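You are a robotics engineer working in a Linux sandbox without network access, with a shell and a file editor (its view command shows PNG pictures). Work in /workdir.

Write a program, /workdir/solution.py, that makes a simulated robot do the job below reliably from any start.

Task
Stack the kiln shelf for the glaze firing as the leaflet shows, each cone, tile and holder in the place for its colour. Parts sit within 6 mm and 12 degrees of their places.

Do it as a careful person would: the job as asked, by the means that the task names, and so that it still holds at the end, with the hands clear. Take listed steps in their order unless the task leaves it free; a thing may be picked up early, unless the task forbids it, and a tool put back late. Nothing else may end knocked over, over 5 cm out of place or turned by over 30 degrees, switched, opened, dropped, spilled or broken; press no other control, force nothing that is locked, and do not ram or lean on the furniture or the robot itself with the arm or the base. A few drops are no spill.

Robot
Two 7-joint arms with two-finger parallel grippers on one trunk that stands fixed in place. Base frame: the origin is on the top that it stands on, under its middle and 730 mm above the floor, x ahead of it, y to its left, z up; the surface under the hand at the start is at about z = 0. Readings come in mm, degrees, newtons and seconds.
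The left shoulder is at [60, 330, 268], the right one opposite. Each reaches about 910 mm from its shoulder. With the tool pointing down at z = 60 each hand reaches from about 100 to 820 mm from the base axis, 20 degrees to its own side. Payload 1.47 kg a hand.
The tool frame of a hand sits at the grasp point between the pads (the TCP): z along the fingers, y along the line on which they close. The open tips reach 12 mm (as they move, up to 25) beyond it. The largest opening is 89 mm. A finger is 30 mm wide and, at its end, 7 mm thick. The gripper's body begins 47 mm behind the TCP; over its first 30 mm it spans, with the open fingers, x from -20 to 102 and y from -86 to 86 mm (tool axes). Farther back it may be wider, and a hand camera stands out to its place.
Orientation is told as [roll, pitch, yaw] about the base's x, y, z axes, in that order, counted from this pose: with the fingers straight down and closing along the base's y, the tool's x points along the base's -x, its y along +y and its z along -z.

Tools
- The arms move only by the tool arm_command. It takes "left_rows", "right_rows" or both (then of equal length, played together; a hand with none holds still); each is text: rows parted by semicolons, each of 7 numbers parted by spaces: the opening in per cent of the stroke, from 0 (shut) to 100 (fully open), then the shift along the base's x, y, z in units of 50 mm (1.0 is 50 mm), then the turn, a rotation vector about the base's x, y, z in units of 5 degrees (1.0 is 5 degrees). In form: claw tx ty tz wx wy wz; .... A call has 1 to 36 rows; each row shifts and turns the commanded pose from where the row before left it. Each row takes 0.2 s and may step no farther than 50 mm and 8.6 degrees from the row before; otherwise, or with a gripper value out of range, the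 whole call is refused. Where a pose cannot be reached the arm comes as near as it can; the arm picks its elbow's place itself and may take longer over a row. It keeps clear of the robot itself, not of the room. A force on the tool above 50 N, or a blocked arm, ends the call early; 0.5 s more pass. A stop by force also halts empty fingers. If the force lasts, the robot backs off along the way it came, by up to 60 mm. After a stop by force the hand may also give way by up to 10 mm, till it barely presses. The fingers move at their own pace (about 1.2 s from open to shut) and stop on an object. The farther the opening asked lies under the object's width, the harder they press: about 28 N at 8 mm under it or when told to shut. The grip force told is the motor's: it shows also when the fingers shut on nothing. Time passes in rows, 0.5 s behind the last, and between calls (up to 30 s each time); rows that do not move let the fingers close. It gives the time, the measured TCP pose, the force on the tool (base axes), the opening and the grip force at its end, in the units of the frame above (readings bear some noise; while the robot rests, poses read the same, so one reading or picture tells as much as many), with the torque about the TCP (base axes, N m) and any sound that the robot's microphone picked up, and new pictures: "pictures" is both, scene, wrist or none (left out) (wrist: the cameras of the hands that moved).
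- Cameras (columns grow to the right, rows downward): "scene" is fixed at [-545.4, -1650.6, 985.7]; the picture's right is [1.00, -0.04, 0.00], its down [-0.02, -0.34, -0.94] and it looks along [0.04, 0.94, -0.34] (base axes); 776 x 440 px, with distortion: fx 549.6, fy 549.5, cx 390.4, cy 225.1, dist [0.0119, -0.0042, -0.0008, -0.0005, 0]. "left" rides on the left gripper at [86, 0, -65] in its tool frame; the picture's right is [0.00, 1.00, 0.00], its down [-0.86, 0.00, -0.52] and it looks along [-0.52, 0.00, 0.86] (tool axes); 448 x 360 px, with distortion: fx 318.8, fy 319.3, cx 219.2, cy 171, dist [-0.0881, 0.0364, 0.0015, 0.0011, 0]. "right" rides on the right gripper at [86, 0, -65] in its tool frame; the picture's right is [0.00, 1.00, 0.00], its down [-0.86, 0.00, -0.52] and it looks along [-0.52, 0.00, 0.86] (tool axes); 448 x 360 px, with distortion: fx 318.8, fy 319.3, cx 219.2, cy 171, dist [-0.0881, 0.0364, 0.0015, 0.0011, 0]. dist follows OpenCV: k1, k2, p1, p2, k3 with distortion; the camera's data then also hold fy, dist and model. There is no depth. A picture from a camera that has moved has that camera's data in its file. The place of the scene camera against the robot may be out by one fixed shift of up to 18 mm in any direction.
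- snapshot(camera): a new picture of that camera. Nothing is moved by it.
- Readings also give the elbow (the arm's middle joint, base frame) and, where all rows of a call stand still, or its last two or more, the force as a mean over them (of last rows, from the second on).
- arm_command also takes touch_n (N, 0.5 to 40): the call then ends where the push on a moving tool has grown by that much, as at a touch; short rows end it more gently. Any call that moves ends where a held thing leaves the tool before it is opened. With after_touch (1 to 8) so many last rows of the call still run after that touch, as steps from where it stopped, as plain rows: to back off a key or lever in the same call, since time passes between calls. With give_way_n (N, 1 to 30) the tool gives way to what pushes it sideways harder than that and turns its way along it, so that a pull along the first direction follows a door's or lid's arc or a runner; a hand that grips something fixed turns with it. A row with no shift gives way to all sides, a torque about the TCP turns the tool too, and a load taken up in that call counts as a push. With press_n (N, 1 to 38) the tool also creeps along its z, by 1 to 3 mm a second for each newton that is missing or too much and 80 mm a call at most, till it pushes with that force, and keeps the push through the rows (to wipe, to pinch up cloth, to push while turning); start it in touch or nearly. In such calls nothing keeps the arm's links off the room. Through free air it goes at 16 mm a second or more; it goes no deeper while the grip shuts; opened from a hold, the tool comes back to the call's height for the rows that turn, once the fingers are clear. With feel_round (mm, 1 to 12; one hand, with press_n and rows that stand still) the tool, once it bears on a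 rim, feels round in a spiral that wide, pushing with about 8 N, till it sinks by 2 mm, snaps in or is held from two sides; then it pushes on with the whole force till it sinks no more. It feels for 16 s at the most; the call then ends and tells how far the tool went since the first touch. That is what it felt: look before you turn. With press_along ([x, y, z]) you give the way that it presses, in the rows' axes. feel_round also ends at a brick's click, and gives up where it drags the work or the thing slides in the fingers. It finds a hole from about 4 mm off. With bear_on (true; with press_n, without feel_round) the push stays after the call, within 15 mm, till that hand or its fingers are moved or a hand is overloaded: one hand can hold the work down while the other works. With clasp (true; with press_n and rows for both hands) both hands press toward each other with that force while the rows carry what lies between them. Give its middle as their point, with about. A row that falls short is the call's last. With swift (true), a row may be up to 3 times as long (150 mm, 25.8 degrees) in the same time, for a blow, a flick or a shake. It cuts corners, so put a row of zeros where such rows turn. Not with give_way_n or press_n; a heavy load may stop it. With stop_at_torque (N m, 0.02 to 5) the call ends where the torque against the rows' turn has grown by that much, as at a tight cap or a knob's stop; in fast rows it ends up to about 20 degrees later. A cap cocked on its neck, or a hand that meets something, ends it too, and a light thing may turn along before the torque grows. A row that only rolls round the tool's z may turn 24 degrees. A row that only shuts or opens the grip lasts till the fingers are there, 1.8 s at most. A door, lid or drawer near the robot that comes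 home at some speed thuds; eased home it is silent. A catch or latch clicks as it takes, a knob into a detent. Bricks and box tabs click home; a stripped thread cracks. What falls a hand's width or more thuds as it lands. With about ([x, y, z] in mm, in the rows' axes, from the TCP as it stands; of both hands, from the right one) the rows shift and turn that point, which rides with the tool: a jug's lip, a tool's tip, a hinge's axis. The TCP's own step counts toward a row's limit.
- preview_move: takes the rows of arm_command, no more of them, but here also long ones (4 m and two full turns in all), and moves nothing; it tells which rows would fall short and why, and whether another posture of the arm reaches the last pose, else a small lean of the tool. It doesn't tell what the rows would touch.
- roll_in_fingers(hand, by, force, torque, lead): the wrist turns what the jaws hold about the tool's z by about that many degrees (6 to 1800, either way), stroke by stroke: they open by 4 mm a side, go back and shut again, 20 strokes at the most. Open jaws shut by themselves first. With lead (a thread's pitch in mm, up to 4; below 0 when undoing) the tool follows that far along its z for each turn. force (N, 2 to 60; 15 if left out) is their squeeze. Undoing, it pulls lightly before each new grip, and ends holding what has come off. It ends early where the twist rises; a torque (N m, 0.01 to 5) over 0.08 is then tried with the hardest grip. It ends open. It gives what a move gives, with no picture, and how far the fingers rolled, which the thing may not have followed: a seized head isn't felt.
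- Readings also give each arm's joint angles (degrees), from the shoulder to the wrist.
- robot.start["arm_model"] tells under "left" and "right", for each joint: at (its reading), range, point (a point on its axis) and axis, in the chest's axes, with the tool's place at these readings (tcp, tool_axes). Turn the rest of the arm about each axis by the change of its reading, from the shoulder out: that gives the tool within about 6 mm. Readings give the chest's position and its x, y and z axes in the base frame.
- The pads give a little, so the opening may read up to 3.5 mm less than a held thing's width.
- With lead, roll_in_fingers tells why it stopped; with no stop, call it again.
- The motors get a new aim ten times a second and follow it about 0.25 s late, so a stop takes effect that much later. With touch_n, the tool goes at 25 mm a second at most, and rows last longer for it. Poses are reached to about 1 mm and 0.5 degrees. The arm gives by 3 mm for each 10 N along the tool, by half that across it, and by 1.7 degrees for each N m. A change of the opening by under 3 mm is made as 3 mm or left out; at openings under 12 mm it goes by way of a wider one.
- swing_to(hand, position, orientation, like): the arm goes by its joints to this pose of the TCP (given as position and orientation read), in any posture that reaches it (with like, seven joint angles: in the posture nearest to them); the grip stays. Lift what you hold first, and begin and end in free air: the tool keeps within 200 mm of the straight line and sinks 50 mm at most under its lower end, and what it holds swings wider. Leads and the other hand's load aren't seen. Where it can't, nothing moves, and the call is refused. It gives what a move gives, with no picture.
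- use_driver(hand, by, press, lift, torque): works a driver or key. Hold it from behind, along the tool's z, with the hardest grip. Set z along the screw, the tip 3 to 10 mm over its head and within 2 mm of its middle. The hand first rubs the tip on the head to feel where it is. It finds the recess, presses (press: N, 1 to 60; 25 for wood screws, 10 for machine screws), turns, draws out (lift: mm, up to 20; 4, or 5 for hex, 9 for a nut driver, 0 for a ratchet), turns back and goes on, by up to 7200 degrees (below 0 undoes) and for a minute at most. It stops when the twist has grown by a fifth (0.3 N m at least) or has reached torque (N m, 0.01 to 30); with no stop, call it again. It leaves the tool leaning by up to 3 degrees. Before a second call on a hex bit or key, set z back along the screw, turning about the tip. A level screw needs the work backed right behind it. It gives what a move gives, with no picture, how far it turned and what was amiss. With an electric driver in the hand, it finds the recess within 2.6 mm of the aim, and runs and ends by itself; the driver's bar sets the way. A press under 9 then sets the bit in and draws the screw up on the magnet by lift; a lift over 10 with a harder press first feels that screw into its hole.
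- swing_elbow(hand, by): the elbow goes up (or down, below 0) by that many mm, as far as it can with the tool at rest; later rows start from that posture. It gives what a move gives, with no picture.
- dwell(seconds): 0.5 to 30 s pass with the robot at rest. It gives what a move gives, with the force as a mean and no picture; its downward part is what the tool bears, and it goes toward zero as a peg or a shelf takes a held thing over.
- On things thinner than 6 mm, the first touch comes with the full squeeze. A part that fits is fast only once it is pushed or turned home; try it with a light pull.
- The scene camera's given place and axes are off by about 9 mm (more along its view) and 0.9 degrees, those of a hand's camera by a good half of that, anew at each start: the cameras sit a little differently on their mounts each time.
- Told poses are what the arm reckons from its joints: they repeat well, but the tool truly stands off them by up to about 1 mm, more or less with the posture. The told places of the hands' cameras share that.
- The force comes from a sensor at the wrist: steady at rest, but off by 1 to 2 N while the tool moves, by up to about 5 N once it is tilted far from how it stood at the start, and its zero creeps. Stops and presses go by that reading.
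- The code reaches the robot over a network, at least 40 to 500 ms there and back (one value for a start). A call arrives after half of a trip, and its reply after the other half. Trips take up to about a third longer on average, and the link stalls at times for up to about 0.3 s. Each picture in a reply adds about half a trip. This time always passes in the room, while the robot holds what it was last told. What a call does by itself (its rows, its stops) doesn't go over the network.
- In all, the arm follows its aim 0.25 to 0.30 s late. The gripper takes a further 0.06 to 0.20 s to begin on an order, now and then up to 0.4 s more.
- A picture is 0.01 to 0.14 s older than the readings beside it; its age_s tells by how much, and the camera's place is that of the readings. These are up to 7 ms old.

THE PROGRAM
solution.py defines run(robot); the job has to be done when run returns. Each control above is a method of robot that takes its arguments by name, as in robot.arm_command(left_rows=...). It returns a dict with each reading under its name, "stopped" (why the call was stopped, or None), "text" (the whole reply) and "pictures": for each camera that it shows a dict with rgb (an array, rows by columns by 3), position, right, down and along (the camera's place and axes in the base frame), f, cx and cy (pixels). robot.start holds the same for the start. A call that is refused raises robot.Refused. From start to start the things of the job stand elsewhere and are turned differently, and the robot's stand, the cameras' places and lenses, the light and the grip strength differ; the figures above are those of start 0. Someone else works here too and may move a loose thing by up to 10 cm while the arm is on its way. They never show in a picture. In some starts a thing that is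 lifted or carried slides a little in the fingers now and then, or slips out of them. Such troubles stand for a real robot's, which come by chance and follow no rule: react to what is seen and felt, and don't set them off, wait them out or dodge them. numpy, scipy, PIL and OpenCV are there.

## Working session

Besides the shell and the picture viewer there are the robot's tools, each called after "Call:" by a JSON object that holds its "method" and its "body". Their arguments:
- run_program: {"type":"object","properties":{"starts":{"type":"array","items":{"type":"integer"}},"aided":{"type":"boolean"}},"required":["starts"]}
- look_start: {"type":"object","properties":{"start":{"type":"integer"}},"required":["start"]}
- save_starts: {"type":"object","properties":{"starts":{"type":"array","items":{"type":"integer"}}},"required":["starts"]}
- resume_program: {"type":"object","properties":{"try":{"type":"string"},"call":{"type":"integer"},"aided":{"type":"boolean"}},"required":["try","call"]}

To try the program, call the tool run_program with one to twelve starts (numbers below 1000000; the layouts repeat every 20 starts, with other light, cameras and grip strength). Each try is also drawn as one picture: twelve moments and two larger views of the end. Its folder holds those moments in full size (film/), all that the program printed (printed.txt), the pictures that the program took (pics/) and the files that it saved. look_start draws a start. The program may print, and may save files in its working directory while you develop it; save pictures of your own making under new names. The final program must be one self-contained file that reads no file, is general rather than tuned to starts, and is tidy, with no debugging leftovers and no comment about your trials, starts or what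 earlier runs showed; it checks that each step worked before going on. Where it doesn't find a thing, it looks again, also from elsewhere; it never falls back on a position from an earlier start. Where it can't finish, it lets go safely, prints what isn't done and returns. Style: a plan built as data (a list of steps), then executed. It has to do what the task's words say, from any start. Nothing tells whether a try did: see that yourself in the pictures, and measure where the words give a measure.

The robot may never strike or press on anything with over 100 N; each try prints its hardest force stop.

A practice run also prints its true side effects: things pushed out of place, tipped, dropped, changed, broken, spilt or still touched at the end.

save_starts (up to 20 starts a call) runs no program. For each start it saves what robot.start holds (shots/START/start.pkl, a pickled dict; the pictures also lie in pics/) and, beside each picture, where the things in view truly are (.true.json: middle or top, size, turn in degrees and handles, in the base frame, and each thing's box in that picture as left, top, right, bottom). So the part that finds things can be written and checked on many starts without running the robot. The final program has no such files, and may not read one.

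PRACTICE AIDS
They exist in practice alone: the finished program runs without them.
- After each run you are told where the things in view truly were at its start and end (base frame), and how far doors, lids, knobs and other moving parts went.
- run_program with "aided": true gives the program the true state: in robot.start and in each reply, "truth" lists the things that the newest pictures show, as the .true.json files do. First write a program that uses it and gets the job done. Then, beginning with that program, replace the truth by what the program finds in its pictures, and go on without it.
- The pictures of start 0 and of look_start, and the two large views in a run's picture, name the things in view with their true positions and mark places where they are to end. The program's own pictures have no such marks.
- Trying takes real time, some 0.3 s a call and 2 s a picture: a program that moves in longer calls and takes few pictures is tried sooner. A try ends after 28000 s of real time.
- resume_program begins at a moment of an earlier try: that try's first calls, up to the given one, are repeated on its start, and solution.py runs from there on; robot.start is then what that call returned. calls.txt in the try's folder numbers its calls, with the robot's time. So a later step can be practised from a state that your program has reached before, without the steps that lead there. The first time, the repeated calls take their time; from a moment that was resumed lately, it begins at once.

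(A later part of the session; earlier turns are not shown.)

```bash
cd /workdir && ls && ls src runs | head -80 && cat src/a_geom.py src/b_parts.py
```

```text
cal0.py
cal247.npy
cals.pkl
dev0.py
dev_survey.py
leafchk.py
lib0.py
mont.py
off.py
pics
rect0.py
rect1.py
runs
shots
solution.py
src
start0
t_cal.py
tab.py
tab.txt
tab2.py
vw.py
runs:
002_start1
003_start0
005_start247
006_start247
007_start7
008_start15
008_start4
009_start100
009_start121
009_start14
009_start16
009_start18
009_start2
009_start289
009_start3
009_start4
009_start6
009_start8
009_start9

src:
a_geom.py
b_parts.py
c_vision.py
d_find.py
e_arm.py
import itertools
from dataclasses import dataclass, field

import cv2
import numpy as np
from scipy import fft, ndimage
from scipy.spatial import ConvexHull
from scipy.spatial.transform import Rotation

# ---------------------------------------------------------------- poses (4 x 4 matrices, mm and degrees)

X, Y, Z = np.eye(3)
FINGERS_DOWN = np.diag([-1.0, 1.0, -1.0])


def turn(axis, degrees):
    return Rotation.from_rotvec(np.asarray(axis, float) * degrees, degrees=True).as_matrix()


def turn_vector(rotation):
    return Rotation.from_matrix(rotation).as_rotvec(degrees=True)


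def pose(position=(0, 0, 0), rotation=None):
    out = np.eye(4)
    out[:3, 3] = position
    if rotation is not None:
        out[:3, :3] = rotation
    return out


def upright(x, y, z, yaw=0.0):
    return pose((x, y, z), turn(Z, yaw))


def twist(six):
    return pose(six[:3], turn(six[3:6], 1.0))


def inverse(frame):
    return pose(-frame[:3, :3].T @ frame[:3, 3], frame[:3, :3].T)


def apply(frame, points):
    return np.asarray(points, float) @ frame[:3, :3].T + frame[:3, 3]


def shifted(frame, by):
    return pose(by) @ frame


def yaw_of(frame):
    return np.degrees(np.arctan2(frame[1, 0] - frame[0, 1], frame[0, 0] + frame[1, 1]))


def tilt_of(frame):
    return np.degrees(np.arccos(np.clip(frame[2, 2], -1, 1)))


def angle_between(first, second):
    return np.linalg.norm(turn_vector(first[:3, :3] @ second[:3, :3].T))


def distance(first, second):
    return np.linalg.norm(first[:3, 3] - second[:3, 3])


def wrap(degrees, period=360.0):
    return (degrees + period / 2) % period - period / 2


def unit(vectors):
    return vectors / np.maximum(np.linalg.norm(vectors, axis=-1, keepdims=True), 1e-9)


def tool_axes(yaw, pitch=0.0, roll=0.0):
    return Rotation.from_euler("xyz", [roll, pitch, yaw], degrees=True).as_matrix() @ FINGERS_DOWN


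# ---------------------------------------------------------------- shapes


class Solid:
    """A convex body, given by its corners."""

    def __init__(self, corners):
        self.corners = np.asarray(corners, float)
        planes = np.unique(ConvexHull(self.corners).equations.round(5), axis=0)
        self.normals, self.offsets = planes[:, :3], planes[:, 3]

    def gap(self, points):
        return (points @ self.normals.T + self.offsets).max(axis=1)

    def hides(self, points, eye, grow):
        start = points @ self.normals.T + self.offsets - grow
        slope = (eye - points) @ self.normals.T
        cross = -start / np.where(np.abs(slope) < 1e-9, 1e-9, slope)
        enter = np.where(slope < 0, cross, 0.0).max(axis=1).clip(0)
        leave = np.where(slope >= 0, cross, 1.0).min(axis=1).clip(None, 1)
        return enter < leave


def block(xs, ys, zs):
    return Solid(list(itertools.product(xs, ys, zs)))


def rectangle(x, y, long, wide):
    return np.array([(x - long / 2, y - wide / 2), (x + long / 2, y - wide / 2),
                     (x + long / 2, y + wide / 2), (x - long / 2, y + wide / 2)])


def at_height(outline, z):
    return np.column_stack([outline, np.full(len(outline), float(z))])


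class Shape:
    """Convex solids, points along the edges that a camera can see of them, and points on their skin."""

    def __init__(self, spacing):
        self.spacing = spacing
        self.solids = []
        self.points, self.tangents, self.faces = np.zeros((0, 3)), np.zeros((0, 3)), np.zeros((0, 2, 3))
        self.rounded, self.lengths = np.zeros(0, bool), np.zeros(0)
        self.skin, self.skin_normals = np.zeros((0, 3)), np.zeros((0, 3))

    def edge(self, start, end, face, other_face, rounded=False):
        count = max(1, round(np.linalg.norm(end - start) / self.spacing))
        along = (np.arange(count)[:, None] + 0.5) / count
        self.points = np.vstack([self.points, start + along * (end - start)])
        self.tangents = np.vstack([self.tangents, np.tile(unit(end - start), (count, 1))])
        self.faces = np.vstack([self.faces, np.tile([face, other_face], (count, 1, 1))])
        self.rounded = np.append(self.rounded, [rounded] * count)
        self.lengths = np.append(self.lengths, [np.linalg.norm(end - start) / count] * count)
        if not np.allclose(face, other_face) and not rounded:
            for normal, other in ((face, other_face), (other_face, face)):
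                inward = unit(np.cross(normal, end - start))
                inward *= -np.sign(inward @ other)
                self.skin = np.vstack([self.skin, start + along * (end - start) + 2.5 * inward])
                self.skin_normals = np.vstack([self.skin_normals, np.tile(normal, (count, 1))])

    def mark(self, outline, face=Z):
        for start, end in zip(outline, np.roll(outline, -1, axis=0)):
            self.edge(start, end, face, face)

    def prism(self, foot, head, rounded=False, with_foot=True):
        """The edges of the body between two outlines that run anticlockwise as seen from the head."""
        axis = unit(head.mean(axis=0) - foot.mean(axis=0))
        sides = unit(np.cross(np.roll(foot, -1, axis=0) - foot, head - foot))
        for k, side in enumerate(sides):
            after = (k + 1) % len(foot)
            self.edge(head[k], head[after], side, axis)
            self.edge(foot[k], head[k], side, sides[k - 1], rounded)
            if with_foot:
                self.edge(foot[k], foot[after], side, -axis)

    def box(self, long, wide, low, high):
        outline = rectangle(0, 0, long, wide)
        self.prism(at_height(outline, low), at_height(outline, high))
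        self.solids.append(block((-long / 2, long / 2), (-wide / 2, wide / 2), (low, high)))

    @property
    def corners(self):
        return np.vstack([solid.corners for solid in self.solids])

    def visible(self, eye):
        facing = np.einsum("nij,nj->ni", self.faces, unit(eye - self.points))
        shown = np.where(self.rounded, facing[:, 0] * facing[:, 1] < 0, facing.max(axis=1) > 0.08)
        for solid in self.solids:
            shown[shown] = ~solid.hides(self.points[shown], eye, -0.4)
        return shown, facing.min(axis=1) < 0.02


# ---------------------------------------------------------------- the parts
# Each part's origin is under its middle, and its axes are the shelf's when it stands in its place.

BOARD_TOP = 12.0
SHELF_THICK = 12.0
PROP_HEIGHT = 55.0
BAT_THICK = 10.0
SETTER_HEIGHT = 18.0
SETTER_FLOOR = 6.0
BRIDGE_X, PROP_Y, SETTER_X = 60.0, 80.0, -55.0
SOCKET_Y = {"pink": 68.0, "yellow": 37.0, "white": 6.0}
SLOT_Y = {"blue": -30.0, "green": -64.0}


def shelf_shape():
    shape = Shape(6.0)
    shape.solids.append(block((-95, 95), (-95, 95), (0, SHELF_THICK)))
    for mark in (rectangle(SETTER_X, 0, 47, 172), rectangle(BRIDGE_X, PROP_Y, 58, 26), rectangle(BRIDGE_X, -PROP_Y, 58, 26)):
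        shape.mark(at_height(mark, SHELF_THICK + 0.2))
    shape.skin = at_height(np.array(list(itertools.product((-87, -20, 0, 20), range(-60, 61, 10)))), SHELF_THICK)
    shape.skin_normals = np.tile(Z, (len(shape.skin), 1))
    return shape


def prop_shape():
    shape = Shape(3.0)
    half = np.array([(28, -12), (28, 12), (16, 12), (16, 8), (-16, 8), (-16, 12)], float)
    outline = np.vstack([half, -half])
    shape.prism(at_height(outline, 0), at_height(outline, PROP_HEIGHT))
    for xs, ys in (((16, 28), (-12, 12)), ((-28, -16), (-12, 12)), ((-27, 27), (-8, 8))):
        shape.solids.append(block(xs, ys, (0, PROP_HEIGHT)))
    return shape


def bat_shape():
    shape = Shape(5.0)
    shape.box(58, 190, 0, BAT_THICK)
    return shape


def setter_shape():
    shape = Shape(3.0)
    shape.box(45, 170, 0, SETTER_HEIGHT)
    for y in SOCKET_Y.values():
        shape.mark(at_height(rectangle(0, y, 16.6, 16.6), SETTER_HEIGHT))
    for y in SLOT_Y.values():
        shape.mark(at_height(rectangle(0, y, 37.6, 7.6), SETTER_HEIGHT))
    return shape


def holder_shape():
    shape = Shape(4.0)
    big = [(27.4, 0), (32.4, 2.5), (35.4, 8), (36.7, 15), (36.7, 22), (34.9, 29), (31.4, 35), (25.9, 39),
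           (19.4, 40.3), (12.4, 38.7), (6.9, 34), (3.4, 27.5), (1.9, 20), (2.4, 13), (4.4, 4.5)]
    small = [(-15.6, 4.5), (-15.6, 14), (-17.1, 20.5), (-21.1, 24.8), (-26.6, 26.2), (-32.1, 24),
             (-35.6, 19.5), (-36.6, 14), (-35.1, 8), (-31.6, 3), (-25.6, 0)]
    slab = [(27.4, 0), (27.4, 4.5), (-25.6, 4.5), (-25.6, 0)]
    big_hole = [(29, 6), (31.9, 15), (31.4, 23), (28.4, 31), (23.4, 35), (18.9, 35.8), (13.4, 34), (8.4, 28), (6.4, 20), (8, 11)]
    small_hole = [(-20.6, 8), (-20.6, 15), (-22.6, 20), (-25.6, 22), (-29.6, 20), (-31.9, 14), (-30.6, 8)]

    def end(profile, x):
        return np.column_stack([np.full(len(profile), float(x)), profile])

    shape.prism(end(big + small, -30), end(big + small, 30), rounded=True)
    for profile in (big, small, slab):
        shape.solids.append(Solid(np.vstack([end(profile, -30), end(profile, 30)])))
    for hole, side in itertools.product((big_hole, small_hole), (-1, 1)):
        shape.mark(end(hole, 30 * side), X * side)
    return shape


def cone_shape():
    shape = Shape(1.8)
    shape.box(15, 15, 0, 23.5)
    triangle = np.array([(-1, 0), (0.5, -0.866), (0.5, 0.866)])
    foot, tip = at_height(7 * triangle, 23.5), at_height(2.3 * triangle, 66)
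    shape.prism(foot, tip, with_foot=False)
    shape.solids.append(Solid(np.vstack([foot, tip])))
    return shape


def tile_shape():
    shape = Shape(2.0)
    glazed = rectangle(0, 0, 36, 6)
    shape.prism(at_height(glazed, 18), at_height(glazed, 60))
    shape.solids.append(block((-18, 18), (-3, 3), (0, 60)))
    return shape


@dataclass
class Kind:
    """What a sort of part looks like."""
    shape: Shape
    colour: str
    period: float = 360.0       # the turn about its upright after which it is the same again
    patch: float = 0.0          # it is sought as a patch of colour narrower than this; if 0, by its top's outline
    slack: float = 1.0          # pixels by which its true edges may stray from the shape's

    @property
    def vivid(self):
        return self.colour in ("blue", "green", "pink", "yellow", "red")

    @property
    def middle(self):
        corners = self.shape.corners
        return (corners.min(axis=0) + corners.max(axis=0)) / 2


MARK_TINT = (0.10, -0.16)
SHELF = Kind(shelf_shape(), "white")
PROP = Kind(prop_shape(), "grey", 180)
BAT = Kind(bat_shape(), "tan", 180)
SETTER = Kind(setter_shape(), "red")
HOLDERS = {colour: Kind(holder_shape(), colour, patch=130, slack=1.6) for colour in ("blue", "green")}
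CONES = {colour: Kind(cone_shape(), colour, patch=36) for colour in SOCKET_Y}
TILES = {colour: Kind(tile_shape(), colour, 180, patch=50) for colour in SLOT_Y}


# ---------------------------------------------------------------- the gripper (tool axes)

STROKE = 88.9
CAMERA_AT = np.array([86.0, 0.0, -65.0])
CAMERA_LOOKS = np.array([-0.5165, 0.0, 0.8563])
LINK = 55.0


def tip_reach(opening):
    """How far the finger tips stand beyond the TCP: they ride on a linkage."""
    return np.sqrt(LINK ** 2 - (opening / 2 - 9) ** 2) - 29.9


def extruded(profile, xs, side=1):
    return Solid([(x, side * y, z) for y, z in profile for x in xs])


def finger_solids(opening, grow=0.0):
    pad, tip = opening / 2, tip_reach(opening)
    knuckle = np.arcsin((pad - 9) / LINK) + np.radians(26.5)
    blade = [(pad, tip + grow), (pad + 7 + grow, tip + grow), (pad + 13 + grow, tip - 12),
             (pad + 26, tip - 42), (pad, tip - 42)]
    links = [(pad, tip - 42), (pad + 26, tip - 42), (pad + 35, tip - 58), (pad, tip - 58), (20, -76), (42, -96),
             (35 + 54 * np.sin(knuckle), -91 + 54 * np.cos(knuckle))]
    return [extruded(profile, (-wide - grow, wide + grow), side)
            for side in (-1, 1) for profile, wide in ((blade, 15.5), (links, 17))]


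HAND_BODY = [Solid([(x * sx, y * sy, z) for x, y, z in ((26, 50, -45), (39, 52, -150), (48, 52, -165), (48, 52, -260))
                    for sx in (-1, 1) for sy in (-1, 1)]),
             extruded([(-13, -62), (13, -62), (13, -98), (-13, -98)], (73, 109)),
             Solid([(x, y, z) for x, z in ((35, -112), (35, -128), (80, -84), (80, -100)) for y in (-6, 6)])]
```

```bash
cd /workdir && cat src/c_vision.py src/d_find.py
```

```text
# ---------------------------------------------------------------- pictures

OPPONENT = np.array([[0.33, 0.34, 0.33], [1.0, -1.0, 0.0], [0.5, 0.5, -1.0]], np.float32)


@dataclass
class Camera:
    """What is learned about a hand camera: how it truly sits, and its colour cast."""
    mount: np.ndarray = field(default_factory=pose)
    cast: np.ndarray = field(default_factory=lambda: np.zeros(2, np.float32))


class View:
    """One picture of a hand camera."""

    def __init__(self, picture, camera, tool, opening):
        self.camera, self.tool = camera, tool
        axes = np.column_stack([picture["right"], picture["down"], picture["along"]])
        self.told = pose(picture["position"], Rotation.from_matrix(axes).as_matrix())
        self.focal = np.array([picture["f"], picture.get("fy", picture["f"])])
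        self.middle = np.array([picture["cx"], picture["cy"]])
        self.lens = np.array(picture.get("dist", np.zeros(5)), float)
        self.rgb = np.asarray(picture["rgb"], np.float32)
        self.size = np.array(self.rgb.shape[1::-1])
        self.channels = cv2.GaussianBlur(self.rgb @ OPPONENT.T, (0, 0), 0.6)
        logs = np.log(cv2.GaussianBlur(self.rgb, (0, 0), 0.9) + 6)
        self.tint = np.dstack([logs[..., 0] - logs[..., 1], logs[..., 2] - logs[..., 1]])
        self.grain = float(np.median(np.linalg.norm(np.diff(self.channels, axis=1), axis=2)))
        self.fingers = finger_solids(opening + 1.0, grow=2.0)
        self.matches = {}

    @property
    def frame(self):
        return self.told @ self.camera.mount

    @property
    def eye(self):
        return self.frame[:3, 3]

    def project(self, points, frame=None):
        local = apply(inverse(self.frame if frame is None else frame), points)
        flat = local[..., :2] / np.maximum(local[..., 2:], 1e-3)
        x, y = np.clip(flat[..., 0], -1.4, 1.4), np.clip(flat[..., 1], -1.4, 1.4)
        k1, k2, p1, p2, k3 = self.lens
        square = x * x + y * y
        gain = 1 + square * (k1 + square * (k2 + square * k3))
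        bent = np.stack([x * gain + 2 * p1 * x * y + p2 * (square + 2 * x * x),
                         y * gain + p1 * (square + 2 * y * y) + 2 * p2 * x * y], axis=-1)
        return bent * self.focal + self.middle

    def shows(self, points, blockers=()):
        """Which points lie in the picture, behind neither the fingers nor the given things."""
        pixels = self.project(points)
        shown = np.all((pixels > 4) & (pixels < self.size - 5), axis=1)
        hiding = [(self.fingers, self.tool, 0.0)] + [(thing.shape.solids, thing.pose, thing.halo) for thing in blockers]
        for solids, frame, grow in hiding:
            back = inverse(frame)
            local, eye = apply(back, points), apply(back, self.eye)
            for solid in solids:
                if shown.any():
                    shown[shown] = ~solid.hides(local[shown], eye, grow)
        return shown

    def likeness(self, colour):
        """How well each pixel matches a colour, from 0 to 1."""
        if colour not in self.matches:
            self.matches[colour] = colour_match(self.tint - self.camera.cast, self.channels[..., 0], colour)
        return self.matches[colour]


def sample(image, pixels):
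    """The image at these pixels (rows of them), read between its own."""
    pixels = pixels.astype(np.float32)
    return cv2.remap(image, pixels[..., 0], pixels[..., 1], cv2.INTER_CUBIC, borderMode=cv2.BORDER_REPLICATE)


class Floor:
    """A grid on a level plane, onto which pictures are laid."""

    def __init__(self, low, high, step):
        self.step = step
        self.xy = np.stack(np.meshgrid(np.arange(low[0], high[0], step), np.arange(low[1], high[1], step), indexing="ij"), axis=-1)

    def lay(self, view, image, z):
        pixels = view.project(np.dstack([self.xy, np.full(self.xy.shape[:2], z)]))
        seen = np.all((pixels > 2) & (pixels < view.size - 3), axis=2)
        fingers = np.zeros(view.rgb.shape[:2], np.float32)
        for solid in view.fingers:
            outline = view.project(apply(view.tool, solid.corners))
            cv2.fillConvexPoly(fingers, cv2.convexHull(outline.round().astype(np.int32)), 1.0)
        return sample(image, pixels), seen & (sample(fingers, pixels) < 0.1)

    def peaks(self, score, count, apart):
        score, cells = score.copy(), []
        for _ in range(count):
            cell = np.unravel_index(score.argmax(), score.shape)
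            if score[cell] <= 0:
                break
            cells.append(cell)
            score[np.linalg.norm(self.xy - self.xy[cell], axis=2) < apart] = 0
        return cells


# ---------------------------------------------------------------- fitting shapes to pictures

LEVEL = (30, 30, 0.3, 0.3, 0.3, 30)
TIPPED = (30, 30, 6, 15, 15, 30)


@dataclass
class Trace:
    """Edge points of a shape, and where a picture shows an edge near each."""
    view: View
    points: np.ndarray
    pixels: np.ndarray
    normals: np.ndarray
    offsets: np.ndarray
    lengths: np.ndarray
    found: np.ndarray
    outline: np.ndarray

    def misses(self, at, frame=None):
        return ((self.view.project(apply(at, self.points), frame) - self.pixels) * self.normals).sum(axis=1) - self.offsets


def trace(view, kind, at, reach, blockers=(), by_colour=False):
    """Looks across each visible edge for the nearest strong step; by_colour, for the end of the part's colour."""
    shape, eye = kind.shape, apply(inverse(at), view.eye)
    shown, outline = shape.visible(eye)
    index = np.flatnonzero(shown & outline if by_colour else shown)
    index = index[view.shows(apply(at, shape.points[index]), blockers)]
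    points, outline = shape.points[index], outline[index]
    across = unit(np.cross(shape.tangents[index], eye - points))
    across *= np.where((across * shape.faces[index].sum(axis=1)).sum(axis=1) < 0, -1, 1)[:, None]
    beside = points + 1.5 * across
    for solid in shape.solids:
        outline &= ~solid.hides(2 * beside - eye, eye, 0.0)
    pixels = view.project(apply(at, points))
    along = view.project(apply(at, points + shape.tangents[index])) - pixels
    outward = view.project(apply(at, points + across)) - pixels
    lengths = np.linalg.norm(along, axis=1) / np.maximum(np.linalg.norm(outward, axis=1), 1e-6) * shape.lengths[index]
    keep = (outline | (not by_colour)) & (lengths > 0.3 * shape.lengths[index])
    if not keep.any():
        return None
    points, pixels, along, lengths, outline = points[keep], pixels[keep], unit(along[keep]), lengths[keep], outline[keep]
    normals = along[:, ::-1] * [-1, 1]
    normals *= np.sign((normals * outward[keep]).sum(axis=1))[:, None]

    steps = np.arange(-reach - 2, reach + 2.1, 0.5)
    line = pixels[:, None] + steps[:, None] * normals[:, None]
    if by_colour:
        profile = sample(view.likeness(kind.colour), line)
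        slope, least = profile[:, 2:-4] - profile[:, 4:-2], 0.08
    else:
        profile = sum(sample(view.channels, line + aside * along[:, None]) for aside in (-1.3, 0, 1.3)) / 3
        slope, least = np.linalg.norm(profile[:, 2:-4] - profile[:, 4:-2], axis=2), 1.2 + 1.2 * view.grain
    peak = (slope[:, 1:-1] >= slope[:, 2:]) & (slope[:, 1:-1] > slope[:, :-2]) & (slope[:, 1:-1] > least)
    merit = peak * np.sqrt(slope[:, 1:-1].clip(0)) * np.exp(-(steps[4:-4] / reach) ** 2)
    if kind.vivid and not by_colour:
        match = sample(view.likeness(kind.colour), line)
        merit *= np.maximum(match[:, :-8], match[:, 8:]) > 0.3
    best, each = merit.argmax(axis=1) + 1, np.arange(len(points))
    before, top, after = (slope[each, best + k] for k in (-1, 0, 1))
    offsets = steps[best + 3] + np.clip(0.25 * (before - after) / np.minimum(before - 2 * top + after, -1e-6), -0.5, 0.5)
    return Trace(view, points, pixels, normals, offsets, lengths, merit.max(axis=1) > 0, outline)


def traces(views, kind, at, reach, blockers=(), by_colour=False):
    return [t for t in (trace(view, kind, at, reach, blockers, by_colour) for view in views) if t is not None]


def solve(misses, start, weights, spread, scale):
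    """Robust least squares on misses in pixels, with each unknown drawn toward zero by its spread."""
    x, prior = np.array(start, float), np.diag(1 / np.square(np.asarray(spread, float)))
    base = misses(x)
    slopes = np.column_stack([(misses(x + nudge) - base) / 0.05 for nudge in 0.05 * np.eye(len(x))])
    step = np.zeros(len(x))
    for _ in range(5):
        weighted = slopes.T * (weights / (1 + ((base + slopes @ step) / scale) ** 2) ** 2)
        step = -np.linalg.solve(weighted @ slopes + prior, weighted @ base + prior @ x)
    return x + step


def fit(kind, start, views, spread=LEVEL, reaches=(5, 3, 2), blockers=(), by_colour=False, pivot=None):
    """The pose near start at which the shape's edges lie on those of the pictures."""
    pivot = pose(apply(start, kind.middle)) if pivot is None else pivot
    local, x = inverse(pivot) @ start, np.zeros(6)
    for reach in reaches:
        seen = traces(views, kind, pivot @ twist(x) @ local, reach, blockers, by_colour)
        if not seen:
            break
        weights = np.concatenate([t.found * t.lengths / kind.shape.spacing for t in seen])
        x = solve(lambda y: np.concatenate([t.misses(pivot @ twist(y) @ local) for t in seen]), x, weights, spread, 0.7 * reach)
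    return pivot @ twist(x) @ local


def agreement(kind, at, views, blockers=()):
    """How far the pictures bear out a pose, from 0 to 1; 0 where they show too little of the part."""
    seen = traces(views, kind, at, 2, blockers)
    total = sum(t.lengths.sum() for t in seen)
    if total < 0.12 * kind.shape.lengths.sum():
        return 0.0
    edges = sum((t.lengths * t.found * np.exp(-(t.offsets / kind.slack) ** 2)).sum() for t in seen) / total
    matches = []
    for view in views:
        facing = (kind.shape.skin_normals @ at[:3, :3].T * unit(view.eye - apply(at, kind.shape.skin))).sum(axis=1) > 0.2
        skin = apply(at, kind.shape.skin[facing])
        skin = skin[view.shows(skin, blockers)]
        if len(skin):
            matches.append(sample(view.likeness(kind.colour), view.project(skin)[None])[0])
    return edges * min(1.0, np.concatenate(matches).mean() / 0.6) if matches else 0.0


# ---------------------------------------------------------------- searching pictures for a part


def search_by_top(kind, rest, views, floor, count):
    """Poses at which the outline of a flat-topped part, lying as in rest, matches the pictures."""
    points, tangents = apply(rest, kind.shape.points), kind.shape.tangents @ rest[:3, :3].T
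    z = points[:, 2].max()
    on_top = points[:, 2] > z - 0.5
    points, tangents = points[on_top, :2] @ [1, 1j], tangents[on_top, :2] @ [1, 1j]
    grain, cover = np.zeros(floor.xy.shape[:2], np.complex64), np.zeros(floor.xy.shape[:2], np.float32)
    for view in views:
        laid, seen = floor.lay(view, view.channels, z)
        slope = (np.square(cv2.Sobel(laid, -1, 0, 1) + 1j * cv2.Sobel(laid, -1, 1, 0)) / 64).sum(axis=2)
        grain += seen * slope / (np.abs(slope) + (1.5 + view.grain) ** 2)
        cover += seen
    grain /= np.maximum(cover, 1) + 0.25
    spectrum = fft.fft2(ndimage.gaussian_filter(grain, 0.7))
    best, best_yaw = np.zeros(cover.shape), np.zeros(cover.shape)
    for yaw in np.arange(0, kind.period, np.degrees(1.5 * floor.step / np.abs(points).max())):
        spin = np.exp(1j * np.radians(yaw))
        cells = points * spin / floor.step
        stencil = np.zeros_like(grain)
        np.add.at(stencil, (np.rint(cells.real).astype(int) % grain.shape[0], np.rint(cells.imag).astype(int) % grain.shape[1]),
                  -(tangents * spin) ** 2 / len(points))
        score = fft.ifft2(spectrum * fft.fft2(stencil).conj()).real
        best_yaw[score > best] = yaw
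        best = np.maximum(best, score)
    return [upright(*floor.xy[cell], 0, best_yaw[cell]) @ rest for cell in floor.peaks(best, count, 12)]


def search_by_colour(kind, z, views, floor, count):
    """Places at height z where all pictures show a patch of the part's colour and about its size."""
    disc = cv2.getStructuringElement(cv2.MORPH_ELLIPSE, (int(kind.patch / floor.step) | 1,) * 2)
    total, cover = np.zeros(floor.xy.shape[:2], np.float32), np.zeros(floor.xy.shape[:2], np.float32)
    for view in views:
        laid, seen = floor.lay(view, view.likeness(kind.colour), z)
        total += seen * cv2.morphologyEx(laid.clip(0, 1), cv2.MORPH_TOPHAT, disc)
        cover += seen
    score = ndimage.gaussian_filter((total / (cover + 0.3)) ** 2, kind.patch / 8 / floor.step)
    return [floor.xy[cell] for cell in floor.peaks(score - 0.03, count, kind.patch / 3)]


def calibrate(camera, kind, sightings):
    """Finds how a hand camera truly sits from views of the shelf's marks, each with the pose that fits it alone."""
    views = [view for view, _ in sightings]
    start = upright(*sightings[0][1][:2, 3], BOARD_TOP, yaw_of(sightings[0][1]))
    seen = [trace(view, kind, at, 2) for view, at in sightings]
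    x, spread = np.zeros(12), (8, 8, 8, 1, 1, 1, 50, 50, 0.1, 0.02, 0.02, 20)
    for scale in (40, 10, 3, 1.5, 1.0, 1.0):
        x = solve(lambda y: np.concatenate([t.misses(start @ twist(y[6:]), t.view.told @ twist(y[:6])) for t in seen]),
                  x, np.concatenate([t.found for t in seen]), spread, scale)
        camera.mount, shelf = twist(x[:6]), start @ twist(x[6:])
        if scale < 2:
            seen = traces(views, kind, shelf, 2)
    mark = apply(shelf, [(SETTER_X + dx, dy, SHELF_THICK) for dx in (-15, 0, 15) for dy in range(-70, 71, 10)])
    tints = np.vstack([sample(view.tint, view.project(mark)[None])[0][view.shows(mark)] for view in views])
    camera.cast = np.median(tints, axis=0) - np.float32(MARK_TINT)
    for view in views:
        view.matches.clear()
    return shelf
```

```bash
cd /workdir && cat src/e_arm.py dev_survey.py off.py t_cal.py vw.py
```

```text
# ---------------------------------------------------------------- the arms

SIDES = {"left": 1, "right": -1}


class Trouble(Exception):
    """A move or a check that did not come out as it should."""


def heading(frame):
    """The yaw of a tool pose, and the lean that is left when the yaw is taken out."""
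    spin = Rotation.from_matrix(frame[:3, :3] @ FINGERS_DOWN).as_quat(canonical=True)
    yaw = np.degrees(2 * np.arctan2(spin[2], spin[3]))
    return yaw, turn_vector(turn(Z, -yaw) @ frame[:3, :3] @ FINGERS_DOWN)


def camera_pose(target, away, yaw, pitch):
    """The tool pose from which the hand camera looks at a point."""
    axes = tool_axes(yaw, pitch)
    return pose(np.asarray(target) - axes @ (CAMERA_LOOKS * away + CAMERA_AT), axes)


class Arm:
    def __init__(self, robot, name):
        self.robot, self.name, self.side = robot, name, SIDES[name]
        self.shoulder = np.array(robot.start["chest position"]) + robot.start["arm_model"][name]["point"][0]
        self.camera = Camera()
        self.reply = robot.start
        self.aim = self.tool
        self.asked_opening = STROKE

    @property
    def tool(self):
        roll, pitch, yaw = self.reply[f"{self.name}_orientation"]
        return pose(self.reply[f"{self.name}_position"], tool_axes(yaw, pitch, roll))

    @property
    def opening(self):
        return self.reply[f"{self.name}_gripper_width"]

    def bearing(self, frame):
        out = frame[:3, 3] - self.shoulder
        return np.degrees(np.arctan2(out[1], out[0]))

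    def winding(self, frame):
        """How far the wrist is wound at a pose, 0 to 360 degrees; both ends are its stops."""
        return self.side * (heading(frame)[0] - self.bearing(frame)) % 360

    def route(self, goals, step, swivel):
        """Poses along straight lines through the goals, turning the way round that the wrist can."""
        points, start = [], self.aim
        by_joint = self.reply[f"{self.name}_joint angles"][6] + 180
        wound = by_joint + wrap(self.winding(start) - by_joint)
        for end in goals:
            (yaw, lean), (end_yaw, end_lean) = heading(start), heading(end)
            swept = self.bearing(end) - self.bearing(start)
            swing = wrap(end_yaw - yaw)
            if abs(swing) > 15 or abs(swept) > 15:
                swing = self.side * (self.winding(end) - wound) + swept
            wound += self.side * (swing - swept)
            angle = abs(swing) + np.linalg.norm(end_lean - lean)
            count = int(np.ceil(max(distance(start, end) / step, angle / swivel, 0.5)))
            for share in np.arange(1, count + 1) / count:
                points.append(pose(start[:3, 3] + share * (end[:3, 3] - start[:3, 3]),
                                   turn(Z, yaw + share * swing) @ turn(lean + share * (end_lean - lean), 1.0) @ FINGERS_DOWN))
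            start = end
        return points

    def rows(self, goals, step, swivel):
        points = [self.aim] + self.route(goals, step, swivel)
        return [np.r_[(end[:3, 3] - start[:3, 3]) / 50, turn_vector(end[:3, :3] @ start[:3, :3].T) / 5]
                for start, end in zip(points, points[1:])]

    def as_text(self, rows):
        claw = np.clip(100 * self.asked_opening / STROKE, 0, 100)
        return {f"{self.name}_rows": ";".join(" ".join(f"{v:.5f}" for v in (claw, *row)) for row in rows)}

    def can_reach(self, *goals):
        rows = self.rows(goals, 160.0, 60.0)
        return "fall short" not in self.robot.preview_move(**self.as_text(rows))["text"]

    def move(self, *goals, step=40.0, swivel=8.0, opening=None, picture=False, **guard):
        """Goes through the poses in straight lines. Gives why it was stopped, or None."""
        if opening is not None:
            self.asked_opening = opening
        rows = self.rows(goals, step, swivel) + [np.zeros(6)] * (picture or not goals)
        for first in range(0, len(rows), 36):
            last = first + 36 >= len(rows)
            self.reply = self.robot.arm_command(**self.as_text(rows[first:first + 36]), **guard,
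                                                **({"pictures": "wrist"} if picture and last else {}))
            if self.reply["stopped"]:
                self.aim = self.tool
                return self.reply["stopped"]
        if goals:
            self.aim = goals[-1]
            if distance(self.aim, self.tool) > 2.0 or angle_between(self.aim, self.tool) > 1.5:
                self.aim = self.tool
            else:
                self.aim = shifted(self.aim, 0.2 * (self.tool[:3, 3] - self.aim[:3, 3]))
        return None

    def view(self):
        if self.name not in self.reply.get("pictures", {}):
            self.move(picture=True)
        return View(self.reply["pictures"][self.name], self.camera, self.tool, self.opening)


import pickle
def run(robot):
    T={t['name']:t for t in robot.start['truth']}
    S=np.array(T['marked kiln shelf']['centre']);S[2]=24
    arms={n:Arm(robot,n) for n in SIDES}
    log=[]
    def shot(a,goal,tag):
        st=a.move(goal,picture=True)
        if st or distance(goal,a.tool)>2: print(tag,a.name,round(distance(goal,a.tool),1),round(angle_between(goal,a.tool),1),st,a.reply[a.name+'_joint angles'],round(a.winding(goal)))
        log.append(dict(tag=tag,hand=a.name,pic=a.reply['pictures'][a.name],tool=a.tool,w=a.opening,truth=a.reply['truth']))
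    def park(a): a.move(pose((280,470*a.side,330),tool_axes(a.side*120)))
    park(arms['right'])
    for a in arms.values():
        s=a.side
        if s==1:
            shot(a,camera_pose((330,0,24),470,90,25),'over')
        for i,(yaw,pitch,away) in enumerate([(20,15,280),(90,5,270),(160,20,270),(225,0,270)]):
            shot(a,camera_pose(S,away,s*yaw,pitch),f'cal{i}')
        for i,(dx,dy,yaw,pitch,away) in enumerate([(0,240,180,15,370),(0,240,90,25,370),(30,250,50,5,350)]):
            shot(a,camera_pose(S+[dx,s*dy,0],away,s*yaw,pitch),f'side{i}')
        park(a)
    pickle.dump(log,open('log.pkl','wb'))
import glob,pickle,time,sys
import numpy as np
np.set_printoptions(suppress=True,precision=2,linewidth=200)
for f in sorted(glob.glob('/workdir/src/[a-e]_*.py')): exec(open(f).read())
from PIL import Image
if 'colour_match' not in globals():
    def colour_match(t,l,c): return np.ones_like(l)
def kind_of(n):
    if 'prop' in n: return PROP
    if 'bat' in n: return BAT
    if 'setter' in n: return SETTER
    if 'shelf' in n: return SHELF
    for D,k in ((HOLDERS,'holder'),(CONES,'cone'),(TILES,'tile')):
        if k in n: return [v for c,v in D.items() if c in n][0]
def true_pose(t):
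    k=kind_of(t['name']); return upright(t['centre'][0],t['centre'][1],t['centre'][2],t['yaw']+90)@pose(-k.middle)
def load(R):
    log=pickle.load(open(R+'/log.pkl','rb')); cams={h:Camera() for h in SIDES}
    V={(e['hand'],e['tag']):View(e['pic'],cams[e['hand']],e['tool'],e['w']) for e in log}
    T={(t['name'],tuple(t['centre'])):t for e in log for t in e['truth'] if kind_of(t['name'])}
    return V,cams,list(T.values())
def draw(view,items,k=2):
    im=cv2.resize(view.rgb.astype('u1'),None,fx=k,fy=k,interpolation=cv2.INTER_CUBIC)
    for kind,at in items:
        t=trace(view,kind,at,2)
        if t is None: continue
        for p,f,o in zip(t.pixels,t.found,t.offsets):
            cv2.circle(im,tuple(int(round(v)) for v in (p+.5)*k-.5),1,(0,255,0) if f and abs(o)<1 else (255,0,0),-1)
    return im
from off import *
out={}
for R in sorted(glob.glob('runs/009*'))+['runs/008_start15']:
    V,cams,T=load(R); t0=time.time()
    v=V['left','over']; rest=pose((0,0,BOARD_TOP))
    c=search_by_top(SHELF,rest,[v],Floor((100,-330),(600,330),3.0),2)
    FREE=(20,20,20,2,2,20)
    c=[fit(SHELF,p,[v],FREE) for p in c]; sc=[agreement(SHELF,p,[v]) for p in c]; g=c[int(np.argmax(sc))]
    tp=[true_pose(t) for t in T if 'shelf' in t['name']][0]
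    line=f'{R[9:]:9s} {np.round(sc,2)}'
    for h in SIDES:
        S=[]
        for i in range(4):
            v=V[h,f'cal{i}']
            c=search_by_top(SHELF,rest,[v],Floor(g[:2,3]-140,g[:2,3]+140,2.5),1)[0]
            p=fit(SHELF,c,[v],FREE,(6,4,2,2)); S.append((v,p))
        s=calibrate(cams[h],SHELF,S)
        line+=f" | {np.round(s[:3,3]-tp[:3,3],1)} {yaw_of(s):.2f} ag {min(agreement(SHELF,s,[v]) for v,_ in S):.2f} {cams[h].mount[:3,3].round(1)}"
    print(line,round(time.time()-t0,1)); out[R]=({h:(c.mount,c.cast) for h,c in cams.items()},s)
pickle.dump(out,open('cals.pkl','wb'))
import sys,pickle,numpy as np,cv2
from PIL import Image
# usage: vw.py out cols scale rot files...
out,cols,sc,rot=sys.argv[1],int(sys.argv[2]),float(sys.argv[3]),int(sys.argv[4])
ims=[]
for f in sys.argv[5:]:
    im=pickle.load(open(f,'rb'))['rgb'] if f.endswith('pkl') else np.array(Image.open(f).convert('RGB'))
    if rot: im=im[::-1,::-1]
    im=cv2.resize(np.ascontiguousarray(im),None,fx=sc,fy=sc,interpolation=cv2.INTER_CUBIC)
    cv2.putText(im,f.split('/')[-1][:-4],(3,14),0,0.5,(255,255,0),1)
    ims.append(im)
H=max(i.shape[0] for i in ims);W=max(i.shape[1] for i in ims)
ims=[np.pad(i,((0,H-i.shape[0]),(0,W-i.shape[1]),(0,0))) for i in ims]
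while len(ims)%cols: ims.append(ims[0]*0)
Image.fromarray(np.vstack([np.hstack(ims[i:i+cols]) for i in range(0,len(ims),cols)])).save(out)
```

View /workdir/start0/pics/000_left.png

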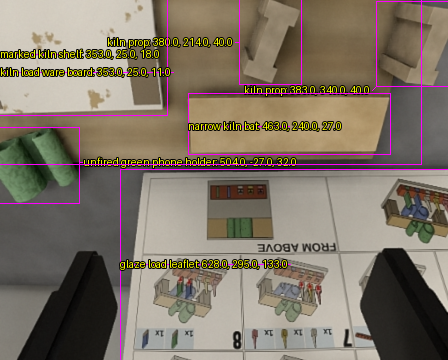

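```bash
cd /workdir && cat cal0.py; python t_cal.py
```

```text
from dev0 import *
vs=[V(f'runs/005_start247/S{k}.pkl') for k in range(10)]
# shelf frame: x ahead, y left; origin at the top's middle
def marks(g):
    return [rectangle(g[0],0,g[1],g[2]),rectangle(g[3],g[4],g[5],g[6]),rectangle(g[3],-g[4],g[5],g[6])]
def pts(g):
    P=[];T=[]
    for m in marks(g):
        m=at_height(m,0)
        for a,b,n in zip(m,np.roll(m,-1,0),(8,12,8,12)):
            t=np.linspace(.12,.88,n)[:,None];P.append(a+t*(b-a));T.append(np.tile(unit(b-a),(n,1)))
    return np.vstack(P),np.vstack(T)
for gamma in (1,2.2):
  for v in vs: v.setg(gamma)
  x=np.r_[np.zeros(6),353,25,24,0,-55,47,172,62,80,58,26,0.]
  def res(x,M):
    out=[];P,_=pts(x[10:]);P=apply(upright(*x[6:10]),P)
    for v,(e,n,ok,sg) in zip(vs,M): out.append((((v.proj(P,v.told@twist(x))-e)*n).sum(1)+sg*x[17])[ok])
    return np.concatenate(out)
  for r in (14,10,6,4,3,2,2):
    P,T=pts(x[10:]);F=upright(*x[6:10]);M=[]
    for v in vs: v.T=v.told@twist(x);M.append(v.match(apply(F,P),T@F[:3,:3].T,r))
    fr=list(range(8))+[9] if r>4 else [i for i in range(18) if i!=6 ]
    def f(y): z=x.copy();z[fr]=y;return res(z,M)
    s=least_squares(f,x[fr],loss='cauchy',f_scale=r/4);x[fr]=s.x
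  print(gamma,x.round(2),np.std(s.fun),len(s.fun))
  if gamma==1: np.save('cal247.npy',x)
  P,T=pts(x[10:])
  for v,m in zip(vs,M):
    def f(y): return ((((v.proj(apply(upright(x[6]+y[0],x[7]+y[1],x[8]+y[2],x[9]+y[3]),P))-m[0])*m[1]).sum(1)+m[3]*x[17])[m[2]])
    s=least_squares(f,np.zeros(4),loss='cauchy',f_scale=.5)
    if gamma==1: print('   ',s.x.round(2),np.std(s.fun).round(2),m[2].sum())
start100  [0.92 0.67] | [-0.7  0.2  0. ] -1.49 ag 0.77 [  0.4   1.6 -13.2] | [-0.8  0.6  0. ] 1.98 ag 0.82 [-6.  -0.8 -7.8] 0.7
start121  [0.93 0.62] | [ 1.8 -0.3 -0.1] -1.01 ag 0.82 [1.5 5.  7.2] | [ 0.  -0.8  0.1] 0.07 ag 0.89 [ 3.5 -4.1 11.5] 0.7
start14   [0.93 0.67] | [ 0.4  1.  -0. ] 0.24 ag 0.91 [-1.   6.4  4.5] | [ 1.1  0.4 -0. ] -0.35 ag 0.91 [-3.9  3.1 -5.4] 0.7
start16   [0.88 0.59] | [ 0.1  1.2 -0. ] -0.49 ag 0.89 [-5.1  4.  -3.6] | [0.1 1.  0. ] 0.51 ag 0.96 [-0.8 -5.3 10.4] 0.6
start18   [0.93 0.75] | [ 0.2 -0.7 -0. ] -0.62 ag 0.93 [3.1 0.1 0.2] | [-1.2 -0.4  0.1] 0.60 ag 0.94 [0.3 5.6 4.5] 0.6
start2    [0.93 0.5 ] | [-0.9  0.3  0. ] -0.28 ag 0.93 [  3.7   2.6 -11.7] | [-0.3  0.6  0. ] 0.10 ag 0.94 [-1.1  1.1  9.7] 0.6
start289  [0.9  0.62] | [-0.   0.9 -0.1] 0.26 ag 0.86 [-0.2 -1.  -0.4] | [-0.4  0.6  0. ] 0.14 ag 0.86 [  1.3  -0.8 -11.2] 0.6
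start3    [0.92 0.52] | [-0.9  1.5  0. ] 0.48 ag 0.90 [ 0.   3.9 -6.6] | [ 0.2 -0.1  0.1] 0.15 ag 0.88 [ 0.4 -7.6  4.4] 0.6
start4    [0.9  0.58] | [ 1.3 -0.9 -0. ] -0.48 ag 0.86 [1.7 1.4 8.7] | [ 0.6 -0.9  0.1] 0.40 ag 0.91 [ 4.  -3.  11.2] 0.6
start6    [0.94 0.61] | [ 0.8  0.3 -0. ] -0.40 ag 0.93 [ 5.9 -0.6 -1.4] | [0.  1.4 0.1] 0.01 ag 0.90 [-4.8 -4.7  6.4] 0.6
start8    [0.93 0.53] | [ 0.7  0.2 -0. ] -0.56 ag 0.92 [ 3.1 -4.3 -4.3] | [-0.   0.8  0.1] 0.40 ag 0.94 [ 0.2  0.5 10.1] 0.6
start9    [0.89 0.55] | [-0.3  0.7 -0. ] -0.47 ag 0.81 [ 2.5 -1.   1.3] | [-0.3 -0.1  0. ] 0.57 ag 0.87 [-5.   1.5  6.4] 0.6
start15   [0.93 0.65] | [-0.3  0.6 -0. ] -0.16 ag 0.93 [ 3.   0.5 -7.9] | [ 0.4  1.  -0. ] -0.42 ag 0.93 [-3.1 -8.2  7.1] 0.6
```

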